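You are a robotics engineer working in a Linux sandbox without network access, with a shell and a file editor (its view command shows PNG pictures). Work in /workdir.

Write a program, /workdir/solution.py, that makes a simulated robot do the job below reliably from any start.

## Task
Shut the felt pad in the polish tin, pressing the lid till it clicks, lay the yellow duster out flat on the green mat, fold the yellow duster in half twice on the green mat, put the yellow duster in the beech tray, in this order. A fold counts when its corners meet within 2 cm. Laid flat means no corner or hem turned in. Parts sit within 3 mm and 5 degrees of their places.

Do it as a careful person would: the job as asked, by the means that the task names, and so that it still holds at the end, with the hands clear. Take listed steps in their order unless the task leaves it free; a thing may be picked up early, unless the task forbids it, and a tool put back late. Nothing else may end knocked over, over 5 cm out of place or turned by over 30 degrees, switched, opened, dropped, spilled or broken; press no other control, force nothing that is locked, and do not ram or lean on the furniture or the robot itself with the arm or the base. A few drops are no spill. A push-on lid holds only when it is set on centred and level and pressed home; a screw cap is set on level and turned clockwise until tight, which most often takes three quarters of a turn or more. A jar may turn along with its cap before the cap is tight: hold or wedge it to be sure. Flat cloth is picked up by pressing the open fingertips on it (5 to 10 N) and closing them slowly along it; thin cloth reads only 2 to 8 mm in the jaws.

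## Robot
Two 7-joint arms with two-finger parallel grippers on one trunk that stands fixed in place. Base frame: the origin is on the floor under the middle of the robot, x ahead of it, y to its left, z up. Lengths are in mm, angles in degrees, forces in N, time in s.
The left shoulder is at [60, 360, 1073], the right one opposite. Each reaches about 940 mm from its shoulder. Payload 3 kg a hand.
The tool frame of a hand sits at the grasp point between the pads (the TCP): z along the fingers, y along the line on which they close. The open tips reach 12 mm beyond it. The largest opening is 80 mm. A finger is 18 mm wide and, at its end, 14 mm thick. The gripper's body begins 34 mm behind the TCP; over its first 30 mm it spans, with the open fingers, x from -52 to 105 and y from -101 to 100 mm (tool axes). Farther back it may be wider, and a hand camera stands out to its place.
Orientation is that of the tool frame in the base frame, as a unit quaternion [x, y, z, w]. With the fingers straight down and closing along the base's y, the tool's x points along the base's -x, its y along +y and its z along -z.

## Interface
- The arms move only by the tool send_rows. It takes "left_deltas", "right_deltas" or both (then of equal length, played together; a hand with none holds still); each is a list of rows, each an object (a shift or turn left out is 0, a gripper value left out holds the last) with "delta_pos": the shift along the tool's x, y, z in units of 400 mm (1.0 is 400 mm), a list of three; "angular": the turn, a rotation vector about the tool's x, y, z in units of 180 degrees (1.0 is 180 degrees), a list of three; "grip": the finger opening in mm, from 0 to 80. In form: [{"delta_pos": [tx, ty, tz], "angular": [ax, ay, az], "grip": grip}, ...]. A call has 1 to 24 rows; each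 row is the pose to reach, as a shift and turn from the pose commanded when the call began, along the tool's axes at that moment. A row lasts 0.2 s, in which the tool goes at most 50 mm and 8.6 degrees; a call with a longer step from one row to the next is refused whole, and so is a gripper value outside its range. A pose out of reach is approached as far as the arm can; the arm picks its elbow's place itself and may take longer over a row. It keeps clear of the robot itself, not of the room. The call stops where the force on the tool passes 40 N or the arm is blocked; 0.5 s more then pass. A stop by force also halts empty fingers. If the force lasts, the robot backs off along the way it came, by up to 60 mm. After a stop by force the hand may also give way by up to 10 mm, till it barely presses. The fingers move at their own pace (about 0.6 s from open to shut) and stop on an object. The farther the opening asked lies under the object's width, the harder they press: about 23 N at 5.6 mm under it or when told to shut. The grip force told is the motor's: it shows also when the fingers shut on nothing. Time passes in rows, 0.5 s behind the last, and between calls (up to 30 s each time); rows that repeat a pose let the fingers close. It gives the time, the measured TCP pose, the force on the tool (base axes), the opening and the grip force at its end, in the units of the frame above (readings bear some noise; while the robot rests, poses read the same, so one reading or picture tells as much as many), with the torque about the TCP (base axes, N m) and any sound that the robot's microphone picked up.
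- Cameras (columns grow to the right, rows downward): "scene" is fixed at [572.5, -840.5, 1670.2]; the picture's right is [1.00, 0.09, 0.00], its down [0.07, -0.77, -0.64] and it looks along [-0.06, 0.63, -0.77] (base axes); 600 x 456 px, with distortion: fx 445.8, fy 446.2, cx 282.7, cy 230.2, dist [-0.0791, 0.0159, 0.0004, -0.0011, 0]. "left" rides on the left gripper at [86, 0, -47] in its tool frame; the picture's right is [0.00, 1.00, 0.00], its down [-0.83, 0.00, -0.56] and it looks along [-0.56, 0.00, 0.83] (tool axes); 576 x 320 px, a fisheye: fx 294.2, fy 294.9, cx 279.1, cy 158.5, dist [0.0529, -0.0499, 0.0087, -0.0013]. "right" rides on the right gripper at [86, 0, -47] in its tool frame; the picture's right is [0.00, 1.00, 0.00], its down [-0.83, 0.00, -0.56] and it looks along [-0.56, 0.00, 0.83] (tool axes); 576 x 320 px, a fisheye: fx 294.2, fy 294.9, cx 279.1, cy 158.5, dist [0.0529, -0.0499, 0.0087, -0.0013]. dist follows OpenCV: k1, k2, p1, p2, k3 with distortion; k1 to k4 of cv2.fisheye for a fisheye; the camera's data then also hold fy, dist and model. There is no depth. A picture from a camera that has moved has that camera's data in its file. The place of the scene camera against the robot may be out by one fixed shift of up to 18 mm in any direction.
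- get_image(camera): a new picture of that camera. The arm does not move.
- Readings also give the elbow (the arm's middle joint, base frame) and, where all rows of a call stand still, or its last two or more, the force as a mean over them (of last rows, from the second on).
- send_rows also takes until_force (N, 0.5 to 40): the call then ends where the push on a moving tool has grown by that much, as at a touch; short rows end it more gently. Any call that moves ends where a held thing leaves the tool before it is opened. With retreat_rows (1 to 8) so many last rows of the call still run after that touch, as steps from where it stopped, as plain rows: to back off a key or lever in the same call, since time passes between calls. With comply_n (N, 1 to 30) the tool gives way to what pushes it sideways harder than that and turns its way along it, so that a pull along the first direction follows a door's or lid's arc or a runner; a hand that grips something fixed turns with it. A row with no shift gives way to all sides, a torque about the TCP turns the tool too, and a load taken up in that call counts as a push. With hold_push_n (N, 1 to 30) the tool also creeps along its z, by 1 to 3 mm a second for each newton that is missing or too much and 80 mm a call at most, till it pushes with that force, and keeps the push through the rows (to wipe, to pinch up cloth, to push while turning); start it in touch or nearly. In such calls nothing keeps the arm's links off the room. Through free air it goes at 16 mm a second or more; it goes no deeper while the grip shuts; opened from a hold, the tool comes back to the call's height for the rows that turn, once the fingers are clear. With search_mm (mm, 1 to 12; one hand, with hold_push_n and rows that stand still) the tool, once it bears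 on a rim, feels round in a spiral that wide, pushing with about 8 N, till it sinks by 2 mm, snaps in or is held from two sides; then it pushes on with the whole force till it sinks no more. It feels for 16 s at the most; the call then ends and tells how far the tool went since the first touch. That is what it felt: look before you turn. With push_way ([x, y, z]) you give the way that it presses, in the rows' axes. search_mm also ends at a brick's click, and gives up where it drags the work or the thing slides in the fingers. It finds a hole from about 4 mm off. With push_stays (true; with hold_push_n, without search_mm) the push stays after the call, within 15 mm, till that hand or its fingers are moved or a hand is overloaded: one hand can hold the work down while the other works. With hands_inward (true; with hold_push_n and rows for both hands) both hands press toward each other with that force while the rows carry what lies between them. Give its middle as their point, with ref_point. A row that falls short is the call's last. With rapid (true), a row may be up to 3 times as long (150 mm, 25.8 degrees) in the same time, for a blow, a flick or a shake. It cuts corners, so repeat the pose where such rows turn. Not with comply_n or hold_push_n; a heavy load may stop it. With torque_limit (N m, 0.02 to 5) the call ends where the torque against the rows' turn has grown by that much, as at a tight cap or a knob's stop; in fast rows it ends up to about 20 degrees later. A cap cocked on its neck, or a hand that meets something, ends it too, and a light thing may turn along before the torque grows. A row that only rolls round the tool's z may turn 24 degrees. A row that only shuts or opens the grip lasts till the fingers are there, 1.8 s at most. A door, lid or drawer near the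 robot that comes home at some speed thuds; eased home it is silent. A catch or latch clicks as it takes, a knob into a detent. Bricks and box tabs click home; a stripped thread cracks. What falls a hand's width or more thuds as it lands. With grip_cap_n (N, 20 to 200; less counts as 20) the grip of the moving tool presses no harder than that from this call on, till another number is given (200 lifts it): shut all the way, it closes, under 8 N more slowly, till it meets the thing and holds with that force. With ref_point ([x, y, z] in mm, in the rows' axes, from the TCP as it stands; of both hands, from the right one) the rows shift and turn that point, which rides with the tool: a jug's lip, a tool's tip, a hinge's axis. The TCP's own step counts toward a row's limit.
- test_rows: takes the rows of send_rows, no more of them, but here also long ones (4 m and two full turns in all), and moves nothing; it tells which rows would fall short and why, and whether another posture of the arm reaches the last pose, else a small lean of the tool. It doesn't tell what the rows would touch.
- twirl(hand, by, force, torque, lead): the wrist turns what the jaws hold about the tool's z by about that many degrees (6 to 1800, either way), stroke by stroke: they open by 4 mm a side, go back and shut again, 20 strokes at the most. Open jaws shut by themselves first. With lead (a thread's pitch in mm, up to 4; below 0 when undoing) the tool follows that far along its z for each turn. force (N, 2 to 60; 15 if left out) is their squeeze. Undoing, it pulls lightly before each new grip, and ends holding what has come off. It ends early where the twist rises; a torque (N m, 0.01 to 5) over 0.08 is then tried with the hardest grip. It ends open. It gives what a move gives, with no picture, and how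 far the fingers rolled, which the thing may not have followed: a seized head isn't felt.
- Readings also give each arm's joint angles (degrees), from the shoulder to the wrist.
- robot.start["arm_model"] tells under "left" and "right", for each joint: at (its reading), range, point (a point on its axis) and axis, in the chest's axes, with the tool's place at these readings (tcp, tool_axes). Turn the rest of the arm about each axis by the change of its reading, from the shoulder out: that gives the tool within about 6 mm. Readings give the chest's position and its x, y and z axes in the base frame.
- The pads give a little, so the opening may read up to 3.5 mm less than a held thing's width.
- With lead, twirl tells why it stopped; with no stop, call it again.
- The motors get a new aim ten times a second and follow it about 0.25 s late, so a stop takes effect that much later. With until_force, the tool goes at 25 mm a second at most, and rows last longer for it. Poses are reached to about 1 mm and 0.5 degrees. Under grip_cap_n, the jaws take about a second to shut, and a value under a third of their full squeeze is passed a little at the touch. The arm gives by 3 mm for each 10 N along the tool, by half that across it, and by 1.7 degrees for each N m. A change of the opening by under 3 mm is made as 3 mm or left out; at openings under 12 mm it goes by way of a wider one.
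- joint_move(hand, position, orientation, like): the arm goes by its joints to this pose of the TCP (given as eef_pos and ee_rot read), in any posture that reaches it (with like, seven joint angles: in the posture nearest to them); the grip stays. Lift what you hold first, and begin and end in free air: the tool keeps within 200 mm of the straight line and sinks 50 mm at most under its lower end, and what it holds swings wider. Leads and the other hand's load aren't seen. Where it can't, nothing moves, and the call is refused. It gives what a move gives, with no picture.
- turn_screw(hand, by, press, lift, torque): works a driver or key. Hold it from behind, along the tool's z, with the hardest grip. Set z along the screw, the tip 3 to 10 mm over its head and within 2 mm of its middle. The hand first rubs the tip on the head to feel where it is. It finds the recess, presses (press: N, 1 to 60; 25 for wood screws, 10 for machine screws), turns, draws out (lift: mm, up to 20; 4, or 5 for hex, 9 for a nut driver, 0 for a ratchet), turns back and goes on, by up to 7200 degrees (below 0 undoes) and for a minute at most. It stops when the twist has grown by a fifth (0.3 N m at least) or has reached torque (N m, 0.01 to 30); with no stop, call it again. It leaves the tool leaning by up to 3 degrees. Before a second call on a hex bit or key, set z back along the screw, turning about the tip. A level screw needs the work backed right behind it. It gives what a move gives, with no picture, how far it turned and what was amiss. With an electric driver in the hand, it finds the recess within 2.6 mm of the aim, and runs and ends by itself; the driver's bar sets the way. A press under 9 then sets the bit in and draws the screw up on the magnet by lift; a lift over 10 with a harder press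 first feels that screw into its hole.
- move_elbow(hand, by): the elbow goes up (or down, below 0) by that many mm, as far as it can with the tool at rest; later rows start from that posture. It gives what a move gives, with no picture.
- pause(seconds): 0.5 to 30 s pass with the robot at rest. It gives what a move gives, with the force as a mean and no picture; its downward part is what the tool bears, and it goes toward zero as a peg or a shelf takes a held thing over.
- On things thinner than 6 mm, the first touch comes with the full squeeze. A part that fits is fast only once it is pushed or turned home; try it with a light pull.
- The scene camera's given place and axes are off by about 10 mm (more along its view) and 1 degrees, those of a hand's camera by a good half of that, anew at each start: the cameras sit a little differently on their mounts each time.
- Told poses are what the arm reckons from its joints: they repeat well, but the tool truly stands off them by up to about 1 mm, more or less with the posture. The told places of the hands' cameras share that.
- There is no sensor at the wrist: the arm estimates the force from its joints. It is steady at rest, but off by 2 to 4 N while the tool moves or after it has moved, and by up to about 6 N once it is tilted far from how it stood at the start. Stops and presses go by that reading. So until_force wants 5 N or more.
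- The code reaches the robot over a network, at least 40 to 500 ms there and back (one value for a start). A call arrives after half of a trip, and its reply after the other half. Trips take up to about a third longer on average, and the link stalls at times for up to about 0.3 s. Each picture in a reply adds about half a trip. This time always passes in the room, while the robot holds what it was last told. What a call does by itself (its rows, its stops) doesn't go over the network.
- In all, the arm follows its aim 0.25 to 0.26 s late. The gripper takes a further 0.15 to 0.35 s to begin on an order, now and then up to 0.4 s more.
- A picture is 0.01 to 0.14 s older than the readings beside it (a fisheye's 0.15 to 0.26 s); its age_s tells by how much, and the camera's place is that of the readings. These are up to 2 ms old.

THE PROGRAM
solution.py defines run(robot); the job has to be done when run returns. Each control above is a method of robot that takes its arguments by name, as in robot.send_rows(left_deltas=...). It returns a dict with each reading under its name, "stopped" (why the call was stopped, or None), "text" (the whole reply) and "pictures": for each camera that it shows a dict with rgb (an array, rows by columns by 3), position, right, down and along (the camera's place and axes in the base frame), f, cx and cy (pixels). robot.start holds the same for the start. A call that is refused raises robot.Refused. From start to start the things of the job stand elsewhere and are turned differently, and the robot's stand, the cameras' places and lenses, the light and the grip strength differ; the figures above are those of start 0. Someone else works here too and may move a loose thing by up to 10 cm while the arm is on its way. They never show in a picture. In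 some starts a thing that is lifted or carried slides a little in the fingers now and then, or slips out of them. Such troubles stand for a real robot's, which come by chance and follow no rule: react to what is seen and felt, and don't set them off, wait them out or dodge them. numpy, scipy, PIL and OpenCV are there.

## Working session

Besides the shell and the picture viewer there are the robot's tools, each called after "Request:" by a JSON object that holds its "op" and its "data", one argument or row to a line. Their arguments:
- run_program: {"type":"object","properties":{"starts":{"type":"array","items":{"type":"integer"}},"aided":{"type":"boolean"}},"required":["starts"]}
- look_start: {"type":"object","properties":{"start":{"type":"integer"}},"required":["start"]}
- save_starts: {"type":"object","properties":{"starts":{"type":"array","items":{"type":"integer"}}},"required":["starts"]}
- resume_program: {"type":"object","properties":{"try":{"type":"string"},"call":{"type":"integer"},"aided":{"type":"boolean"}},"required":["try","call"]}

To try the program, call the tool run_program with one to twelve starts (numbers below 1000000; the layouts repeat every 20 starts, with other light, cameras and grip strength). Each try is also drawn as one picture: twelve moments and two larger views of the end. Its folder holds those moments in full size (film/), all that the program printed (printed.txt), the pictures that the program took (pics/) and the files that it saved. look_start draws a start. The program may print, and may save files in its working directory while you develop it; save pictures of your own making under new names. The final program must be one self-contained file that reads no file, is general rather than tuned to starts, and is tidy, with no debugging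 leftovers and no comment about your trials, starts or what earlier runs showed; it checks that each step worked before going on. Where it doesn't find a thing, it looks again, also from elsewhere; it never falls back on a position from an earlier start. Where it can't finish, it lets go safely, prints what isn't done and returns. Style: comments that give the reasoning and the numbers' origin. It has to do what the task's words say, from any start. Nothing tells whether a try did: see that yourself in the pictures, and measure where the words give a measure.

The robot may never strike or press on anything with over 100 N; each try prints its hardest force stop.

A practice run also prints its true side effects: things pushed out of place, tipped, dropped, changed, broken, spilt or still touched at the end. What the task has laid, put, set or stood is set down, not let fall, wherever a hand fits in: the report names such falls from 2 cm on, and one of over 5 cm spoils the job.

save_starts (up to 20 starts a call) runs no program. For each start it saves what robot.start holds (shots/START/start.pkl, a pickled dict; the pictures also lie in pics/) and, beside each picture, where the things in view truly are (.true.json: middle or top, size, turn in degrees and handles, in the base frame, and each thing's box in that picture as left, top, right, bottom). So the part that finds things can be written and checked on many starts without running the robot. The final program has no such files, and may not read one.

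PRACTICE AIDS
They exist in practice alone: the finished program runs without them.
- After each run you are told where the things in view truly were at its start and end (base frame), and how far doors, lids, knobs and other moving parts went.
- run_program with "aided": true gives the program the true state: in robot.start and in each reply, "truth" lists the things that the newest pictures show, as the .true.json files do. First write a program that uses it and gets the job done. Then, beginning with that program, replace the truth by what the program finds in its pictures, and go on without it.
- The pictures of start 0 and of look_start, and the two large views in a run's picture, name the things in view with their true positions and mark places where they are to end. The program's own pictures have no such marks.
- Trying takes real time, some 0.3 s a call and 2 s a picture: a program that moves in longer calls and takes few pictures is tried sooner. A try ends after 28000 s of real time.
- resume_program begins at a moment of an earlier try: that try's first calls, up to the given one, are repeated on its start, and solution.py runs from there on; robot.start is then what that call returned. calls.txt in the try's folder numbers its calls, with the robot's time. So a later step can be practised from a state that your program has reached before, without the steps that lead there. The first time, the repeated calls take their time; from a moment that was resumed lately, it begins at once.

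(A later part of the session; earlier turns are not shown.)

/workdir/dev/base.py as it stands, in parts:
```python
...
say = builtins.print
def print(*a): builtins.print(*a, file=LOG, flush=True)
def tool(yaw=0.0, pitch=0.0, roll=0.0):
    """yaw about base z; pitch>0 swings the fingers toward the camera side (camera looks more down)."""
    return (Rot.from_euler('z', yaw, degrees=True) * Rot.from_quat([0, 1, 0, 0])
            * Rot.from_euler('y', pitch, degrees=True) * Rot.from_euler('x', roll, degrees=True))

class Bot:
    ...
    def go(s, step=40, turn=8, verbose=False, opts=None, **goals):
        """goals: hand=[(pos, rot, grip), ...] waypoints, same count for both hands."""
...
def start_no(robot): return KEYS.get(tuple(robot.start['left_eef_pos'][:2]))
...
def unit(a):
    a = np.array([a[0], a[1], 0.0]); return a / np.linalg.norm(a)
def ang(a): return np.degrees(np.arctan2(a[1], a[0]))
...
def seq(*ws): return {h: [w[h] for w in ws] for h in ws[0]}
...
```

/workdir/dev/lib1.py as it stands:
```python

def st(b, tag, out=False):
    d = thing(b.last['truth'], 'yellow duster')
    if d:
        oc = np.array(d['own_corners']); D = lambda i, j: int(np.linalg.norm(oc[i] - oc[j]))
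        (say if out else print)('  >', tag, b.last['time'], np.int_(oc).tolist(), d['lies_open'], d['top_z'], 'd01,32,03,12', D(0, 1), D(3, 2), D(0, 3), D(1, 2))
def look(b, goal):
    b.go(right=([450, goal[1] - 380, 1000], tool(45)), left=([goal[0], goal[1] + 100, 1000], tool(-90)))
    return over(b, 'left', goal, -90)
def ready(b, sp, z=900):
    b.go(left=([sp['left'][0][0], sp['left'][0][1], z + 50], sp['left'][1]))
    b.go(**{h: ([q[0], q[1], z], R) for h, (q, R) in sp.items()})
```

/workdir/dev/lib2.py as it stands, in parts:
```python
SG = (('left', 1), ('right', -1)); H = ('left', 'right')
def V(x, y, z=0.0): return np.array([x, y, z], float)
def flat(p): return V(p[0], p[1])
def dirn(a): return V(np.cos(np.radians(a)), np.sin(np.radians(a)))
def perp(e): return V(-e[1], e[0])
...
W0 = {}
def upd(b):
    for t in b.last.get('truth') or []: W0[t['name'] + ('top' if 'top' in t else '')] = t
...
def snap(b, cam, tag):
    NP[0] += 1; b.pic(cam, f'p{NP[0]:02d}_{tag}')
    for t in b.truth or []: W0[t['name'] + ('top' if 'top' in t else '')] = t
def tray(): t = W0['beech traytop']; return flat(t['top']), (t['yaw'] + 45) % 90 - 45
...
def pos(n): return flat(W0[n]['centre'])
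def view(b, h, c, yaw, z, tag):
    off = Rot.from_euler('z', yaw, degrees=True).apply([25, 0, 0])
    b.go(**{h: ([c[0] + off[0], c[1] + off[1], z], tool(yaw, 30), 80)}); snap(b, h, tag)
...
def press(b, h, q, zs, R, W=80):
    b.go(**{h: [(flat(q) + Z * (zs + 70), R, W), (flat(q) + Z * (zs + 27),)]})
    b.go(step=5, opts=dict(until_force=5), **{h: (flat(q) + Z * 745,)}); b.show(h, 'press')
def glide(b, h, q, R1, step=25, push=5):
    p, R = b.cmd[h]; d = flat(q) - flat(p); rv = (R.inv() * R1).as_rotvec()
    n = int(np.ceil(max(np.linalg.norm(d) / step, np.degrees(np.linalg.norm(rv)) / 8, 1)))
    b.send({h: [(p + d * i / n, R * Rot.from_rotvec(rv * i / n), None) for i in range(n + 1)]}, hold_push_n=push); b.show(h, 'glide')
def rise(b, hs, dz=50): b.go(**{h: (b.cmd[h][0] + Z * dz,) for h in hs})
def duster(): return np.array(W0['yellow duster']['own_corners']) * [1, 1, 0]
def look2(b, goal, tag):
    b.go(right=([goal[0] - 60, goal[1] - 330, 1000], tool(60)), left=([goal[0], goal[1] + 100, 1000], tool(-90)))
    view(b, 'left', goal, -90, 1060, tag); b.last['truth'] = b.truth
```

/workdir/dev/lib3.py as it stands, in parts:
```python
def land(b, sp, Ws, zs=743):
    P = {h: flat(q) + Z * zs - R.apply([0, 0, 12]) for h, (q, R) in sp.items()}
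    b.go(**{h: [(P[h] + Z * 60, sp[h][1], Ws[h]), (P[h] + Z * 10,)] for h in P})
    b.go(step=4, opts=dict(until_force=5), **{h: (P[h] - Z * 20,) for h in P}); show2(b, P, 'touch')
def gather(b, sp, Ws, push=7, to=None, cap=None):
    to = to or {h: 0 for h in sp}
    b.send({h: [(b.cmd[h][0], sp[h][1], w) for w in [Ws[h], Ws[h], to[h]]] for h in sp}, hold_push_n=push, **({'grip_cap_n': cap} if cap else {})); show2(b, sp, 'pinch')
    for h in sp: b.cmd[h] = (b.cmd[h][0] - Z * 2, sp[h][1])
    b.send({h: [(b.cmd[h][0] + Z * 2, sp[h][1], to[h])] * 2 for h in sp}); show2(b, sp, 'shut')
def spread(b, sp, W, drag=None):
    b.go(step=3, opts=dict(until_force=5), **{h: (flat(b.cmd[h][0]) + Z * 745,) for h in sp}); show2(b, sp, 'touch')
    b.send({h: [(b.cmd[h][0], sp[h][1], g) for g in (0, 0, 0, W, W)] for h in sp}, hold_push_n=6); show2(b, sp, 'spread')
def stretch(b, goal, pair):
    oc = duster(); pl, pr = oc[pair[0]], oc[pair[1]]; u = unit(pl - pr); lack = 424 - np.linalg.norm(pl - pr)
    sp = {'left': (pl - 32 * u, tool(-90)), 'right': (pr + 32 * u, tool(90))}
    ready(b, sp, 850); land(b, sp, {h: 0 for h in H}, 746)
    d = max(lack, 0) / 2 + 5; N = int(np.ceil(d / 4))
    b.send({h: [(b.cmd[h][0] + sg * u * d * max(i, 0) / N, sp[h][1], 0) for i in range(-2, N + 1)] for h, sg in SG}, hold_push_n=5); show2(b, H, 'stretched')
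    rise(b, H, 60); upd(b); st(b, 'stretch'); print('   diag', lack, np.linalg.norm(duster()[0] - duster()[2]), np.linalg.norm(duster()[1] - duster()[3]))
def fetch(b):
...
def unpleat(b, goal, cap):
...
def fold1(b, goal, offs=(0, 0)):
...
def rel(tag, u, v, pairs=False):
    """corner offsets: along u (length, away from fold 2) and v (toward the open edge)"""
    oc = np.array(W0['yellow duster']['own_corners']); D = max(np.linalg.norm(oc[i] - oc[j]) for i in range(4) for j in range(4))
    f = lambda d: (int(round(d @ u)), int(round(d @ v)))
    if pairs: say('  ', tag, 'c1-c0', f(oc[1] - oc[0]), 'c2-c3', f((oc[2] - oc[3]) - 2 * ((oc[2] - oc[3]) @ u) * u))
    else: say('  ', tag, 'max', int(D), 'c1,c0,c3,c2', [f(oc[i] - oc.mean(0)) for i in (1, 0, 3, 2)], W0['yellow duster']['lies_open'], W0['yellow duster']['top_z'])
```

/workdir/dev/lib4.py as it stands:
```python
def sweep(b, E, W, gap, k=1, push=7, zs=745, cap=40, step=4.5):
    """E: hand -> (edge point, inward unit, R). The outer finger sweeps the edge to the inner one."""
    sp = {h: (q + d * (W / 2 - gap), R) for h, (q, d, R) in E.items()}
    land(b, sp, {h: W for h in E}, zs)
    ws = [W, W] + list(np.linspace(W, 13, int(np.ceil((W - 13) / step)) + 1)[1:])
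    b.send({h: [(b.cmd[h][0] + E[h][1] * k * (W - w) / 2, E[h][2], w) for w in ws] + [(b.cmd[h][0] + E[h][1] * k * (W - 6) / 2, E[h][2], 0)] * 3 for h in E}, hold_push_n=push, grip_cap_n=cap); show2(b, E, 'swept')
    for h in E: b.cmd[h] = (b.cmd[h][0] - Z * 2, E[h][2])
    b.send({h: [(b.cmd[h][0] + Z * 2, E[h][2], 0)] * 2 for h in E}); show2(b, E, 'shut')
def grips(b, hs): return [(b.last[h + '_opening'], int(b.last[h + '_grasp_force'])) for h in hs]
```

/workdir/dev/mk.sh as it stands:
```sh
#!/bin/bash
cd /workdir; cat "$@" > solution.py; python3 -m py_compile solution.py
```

View /workdir/viz/a.png

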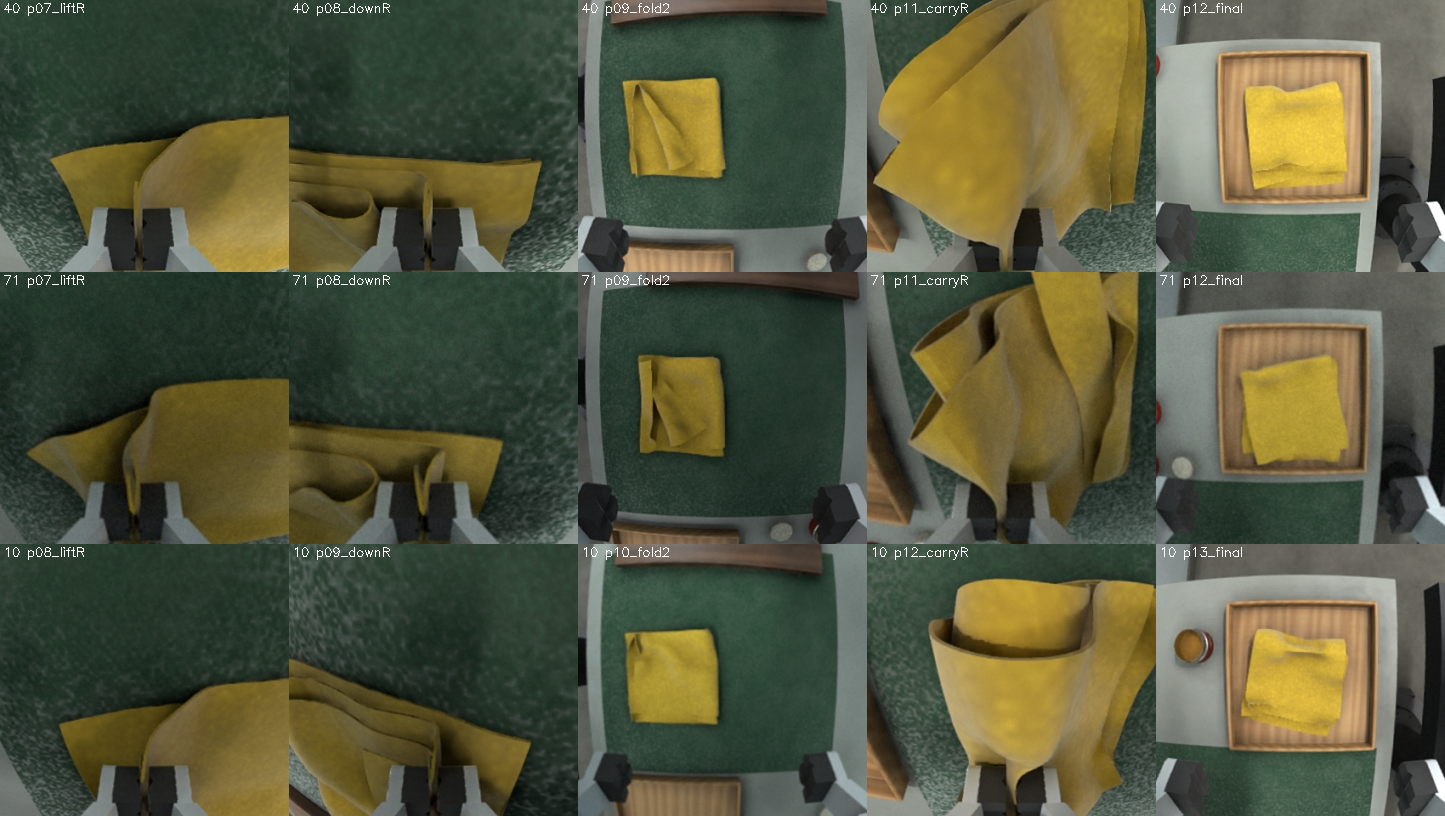

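```bash
cd /workdir; cat > dev/cam.py <<'EOF'
import numpy as np, cv2
def axes(p): return np.array([p['right'], p['down'], p['along']], float)
def K(p): return np.array([[p['f'], 0, p['cx']], [0, p['fy'], p['cy']], [0, 0, 1.0]])
def project(p, P):
    q = (np.asarray(P, float).reshape(-1, 3) - p['position']) @ axes(p).T
    r = np.hypot(q[:, 0], q[:, 1]) + 1e-9; t = np.arctan2(r, q[:, 2]); k = p['dist']
    d = t * (1 + k[0] * t**2 + k[1] * t**4 + k[2] * t**6 + k[3] * t**8) / r
    return np.c_[p['f'] * d * q[:, 0] + p['cx'], p['fy'] * d * q[:, 1] + p['cy']]
def topview(p, c, half, z, res=1.0):
    n = int(2 * half / res); g = (np.arange(n) + .5) * res - half
    X, Y = np.meshgrid(c[0] + g, c[1] + g)
    uv = project(p, np.c_[X.ravel(), Y.ravel(), np.full(X.size, z)]).astype(np.float32).reshape(n, n, 2)
    return cv2.remap(p['rgb'], uv[..., 0], uv[..., 1], cv2.INTER_LINEAR)
EOF
cat > /tmp/t.py <<'EOF'
import sys; sys.path.insert(0,'/workdir/dev')
from cam import *
import pickle,glob
for f in sorted(glob.glob('/workdir/runs/012*/p*_turned.pkl')):
    p,T=pickle.load(open(f,'rb')); d=[t for t in T if t['name']=='yellow duster'][0]; oc=np.array(d['own_corners']); c=oc.mean(0)+[0,70,0]
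    im=topview(p,c,200,742).astype(float); y=(im[...,0]-im[...,2])/(im.sum(2)+30)
    m=(y>0.14).astype(np.uint8); cs,_=cv2.findContours(m,cv2.RETR_EXTERNAL,cv2.CHAIN_APPROX_NONE); C=max(cs,key=len)[:,0]+.5-200+c[:2]
    a,b_=(oc[0]+oc[1])[:2]/2,(oc[3]+oc[2])[:2]/2; e=(b_-a)/np.linalg.norm(b_-a); n=np.array([-e[1],e[0]])
    s,t=(C-a)@e,(C-a)@n
    print(f.split('/')[3],[int(t[abs(s-k)<5].max()) for k in range(15,300,34)],[int(t[abs(s-k)<5].min()) for k in range(15,300,34)], 'ends',int(s[abs(t+20)<5].min()),int(s[abs(t+130)<5].min()),int(s[abs(t+20)<5].max()),int(s[abs(t+130)<5].max()))
EOF
python /tmp/t.py; grep -n "" runs/011_start31/calls.txt | sed -n '96,120p' | cut -c1-110
```

```text
012_start0 [5, 3, 7, 10, 13, 13, 11, 8, 8] [-152, -151, -150, -150, -147, -145, -146, -148, -152] ends -6 -4 313 317
012_start10 [-2, -2, -1, 2, 6, 6, 4, 2, 0] [-151, -149, -150, -150, -147, -144, -144, -147, -150] ends 7 11 310 317
012_start11 [-1, -2, -2, 1, 6, 6, 5, 3, 2] [-154, -153, -153, -153, -151, -150, -149, -152, -155] ends 2 4 314 318
96:96 186.7 s send_rows
97:97 187.8 s send_rows
98:98 188.9 s pause
99:99 190.9 s send_rows
100:100 191.1 s get_image
101:101 194.6 s send_rows
102:102 197.0 s send_rows
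103:103 199.3 s send_rows
104:104 200.4 s send_rows
105:105 205.8 s send_rows
106:106 207.0 s send_rows
107:107 209.1 s send_rows
108:108 212.1 s send_rows
109:109 212.2 s get_imageTraceback (most recent call last):
  File "/tmp/t.py", line 10, in <module>
    print(f.split('/')[3],[int(t[abs(s-k)<5].max()) for k in range(15,300,34)],[int(t[abs(s-k)<5].min()) for k in range(15,300,34)], 'ends',int(s[abs(t+20)<5].min()),int(s[abs(t+130)<5].min()),int(s[abs(t+20)<5].max()),int(s[abs(t+130)<5].max()))
                                                                                                                                                ~~~~~~~~~~~~~~~~~~^^
    return umr_minimum(a, axis, None, out, keepdims, initial, where)
ValueError: zero-size array to reduction operation minimum which has no identity
```

```bash
cd /workdir; tail -3 runs/011_start31/calls.txt; tail -2 runs/011_start31/log.txt | cut -c1-100; cat >> dev/lib4.py <<'EOF'
def outline(p, c):
    im = topview(p, c, 220, 742).astype(float); y = (im[..., 0] - im[..., 2]) / (im.sum(2) + 30)
    m = (y > 0.16).astype(np.uint8); cs, _ = cv2.findContours(m, cv2.RETR_EXTERNAL, cv2.CHAIN_APPROX_NONE)
    C = max(cs, key=cv2.contourArea)[:, 0] + .5 - 220 + c[:2]; return np.c_[C, np.zeros(len(C))]
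def lastpic(): import glob; return pickle.load(open(sorted(glob.glob('p*.pkl'))[-1], 'rb'))[0]
EOF
cat > dev/e11.py <<'EOF'
def run(robot):
    b = Bot(robot); no = start_no(robot); upd(b)
    idx = [0, 20, 40, 60, 11, 31, 51, 71, 7, 27, 10, 30].index(no)
    offs, lift, WL, iL, WR, iR, lean = [(7, None, 80, 42, 44, 12, 12), (7, None, 80, 42, 60, 12, 12), (7, None, 80, 42, 80, 12, 12), (7, None, 60, 30, 60, 6, 12), (7, 25, 80, 42, 60, 12, 12), (7, 25, 80, 42, 44, 12, 12),
        (1, 25, 80, 42, 60, 20, 12), (1, 45, 80, 42, 60, 20, 12), (1, 25, 80, 50, 80, 20, 15), (1, 45, 60, 30, 80, 20, 12), (1, None, 80, 42, 80, 21, 12), (1, None, 80, 50, 80, 21, 15)][idx]
    Wc, hc = [(44, 55), (60, 55), (80, 55), (44, 85), (60, 85), (80, 85)][idx % 6]
    say('variant', offs, lift, WL, iL, WR, iR, lean, 'carry', Wc, hc)
    goal = fetch(b); unpleat(b, goal, 40)
    if W0['yellow duster']['lies_open'] < 0.8: return
    stretch(b, goal, (1, 3)); stretch(b, goal, (0, 2))
    look2(b, goal, 'flat'); st(b, 'flat')
    if not fold1(b, goal, (offs, offs)): return
    oc = duster()
    mL, mR = (oc[0] + oc[1]) / 2, (oc[3] + oc[2]) / 2; e = unit(mR - mL); n = perp(e); m = (mL + mR) / 2   # n points to the open edge (-y)
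    rel('fold1', -e, n, True)
    try:
        C = outline(lastpic(), goal); s, t = (C - m) @ e, (C - m) @ n
        T = lambda k: t[abs(s - k) < 8].max(); bulge = T(0) - (T(-135) + T(135)) / 2
    except Exception as ex: bulge = 6; say(ex)
    hem = max((oc[0] + oc[3]) / 2 @ n, (oc[1] + oc[2]) / 2 @ n) - m @ n + bulge; print('hem', hem, bulge)
    lat = {'left': 146 - iL, 'right': iR - hem}; sgn = dict(SG); Ws = {'left': WL, 'right': WR}
    sp = {h: (m - lat[h] * n + 4 * -e, tool(ang(n) + (0 if h == 'left' else 180), -lean)) for h in H}
    ready(b, sp)
    if lift is None: land(b, sp, Ws, 745); gather(b, sp, Ws, cap=40)
    else:
        b.go(right=(b.cmd['right'][0] + n * 40,))
        s1 = {'left': sp['left']}; land(b, s1, Ws, 745); gather(b, s1, Ws, cap=40); b.go(step=10, left=(b.cmd['left'][0] + Z * lift,)); st(b, 'tent')
        b.go(right=(sp['right'][0] + n * 15 + Z * 830, None, WR)); snap(b, 'right', 'tentR')
        s1 = {'right': sp['right']}; land(b, s1, Ws, 745); gather(b, s1, Ws, cap=40)
    say('   f2', grips(b, H))
    d = np.linalg.norm(flat(b.cmd['left'][0] - b.cmd['right'][0]))
    def at(x, z, g=0): return {h: ([x, goal[1] - 73 + lat['right'] + (d if h == 'left' else 0), z], tool(-sgn[h] * 90, -lean), g) for h in H}
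    b.go(step=15, **{h: (flat(b.cmd[h][0]) + Z * 810,) for h in H}); snap(b, 'right', 'liftR')
    xs = goal[0] + 95; xe = goal[0] - 65
    b.go(step=20, **seq(at(m[0], 915), at(xs + 20, 910))); st(b, 'hang2'); upd(b); say('   hang z c1,c0,c3,c2', [int(W0['yellow duster']['own_corners'][i][2]) for i in (1, 0, 3, 2)])
    b.go(step=15, **seq(at(xs - 10, 862), at(xe + 25, 778), at(xe, 765))); st(b, 'down2')
    b.go(step=10, **seq(at(xe - 5, 767, 40), at(xe - 15, 775, 40), at(xe - 25, 820, 40)))
    look2(b, goal, 'fold2'); st(b, 'fold2'); rel('fold2', V(1, 0), V(0, -1))
    b.go(left=([goal[0], goal[1] + 400, 1050],))
    tc, ta = tray(); u = dirn(ta - 90)
    press(b, 'right', pos('yellow duster'), 760, tool(0), 60); glide(b, 'right', tc - u * 255, tool(90 + ta)); rise(b, ['right'], 60)
    view(b, 'right', tc - u * 255, 90, 1060, 'packet'); rel('turned', -u, perp(u))
    q = np.array(W0['yellow duster']['corners']); c = pos('yellow duster'); front = max((flat(p) - c) @ u for p in q); print(q, c)
    g = c + u * (front - 20); R = tool(ta + 90); sp = {'right': (g, R)}; Ws = {'right': Wc}
    land(b, sp, Ws, 760); gather(b, sp, Ws, cap=40); say('   carry', grips(b, ['right']))
    def at(s, z, g=0): return (tc + u * s + Z * z, R, g)
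    s0 = (g - tc) @ u
    b.go(step=15, right=[at(s0 + 25, 755 + hc)]); snap(b, 'right', 'carryR')
    b.go(step=15, right=[at(-30, 755 + hc), at(35, 790), at(62, 772)]); st(b, 'down3')
    spread(b, sp, Wc); rise(b, ['right'], 60)
    view(b, 'right', tc, 90, 1060, 'final'); b.last['truth'] = b.truth; st(b, 'final'); rel('final', -u, perp(u))
EOF
sh dev/mk.sh dev/base.py dev/cam.py dev/lib1.py dev/lib2.py dev/lib3.py dev/lib4.py dev/e11.py; python -c "import ast;ast.parse(open('solution.py').read())"
```

```text
107 209.1 s send_rows
108 212.1 s send_rows
109 212.2 s get_image
  > down3 207.0 [[537, -360, 750], [532, -357, 753], [534, -342, 747], [529, -356, 749]] 0.23 793.0 
  > final 212.1 [[537, -361, 750], [532, -358, 752], [534, -344, 747], [529, -357, 749]] 0.26 778.0 
```

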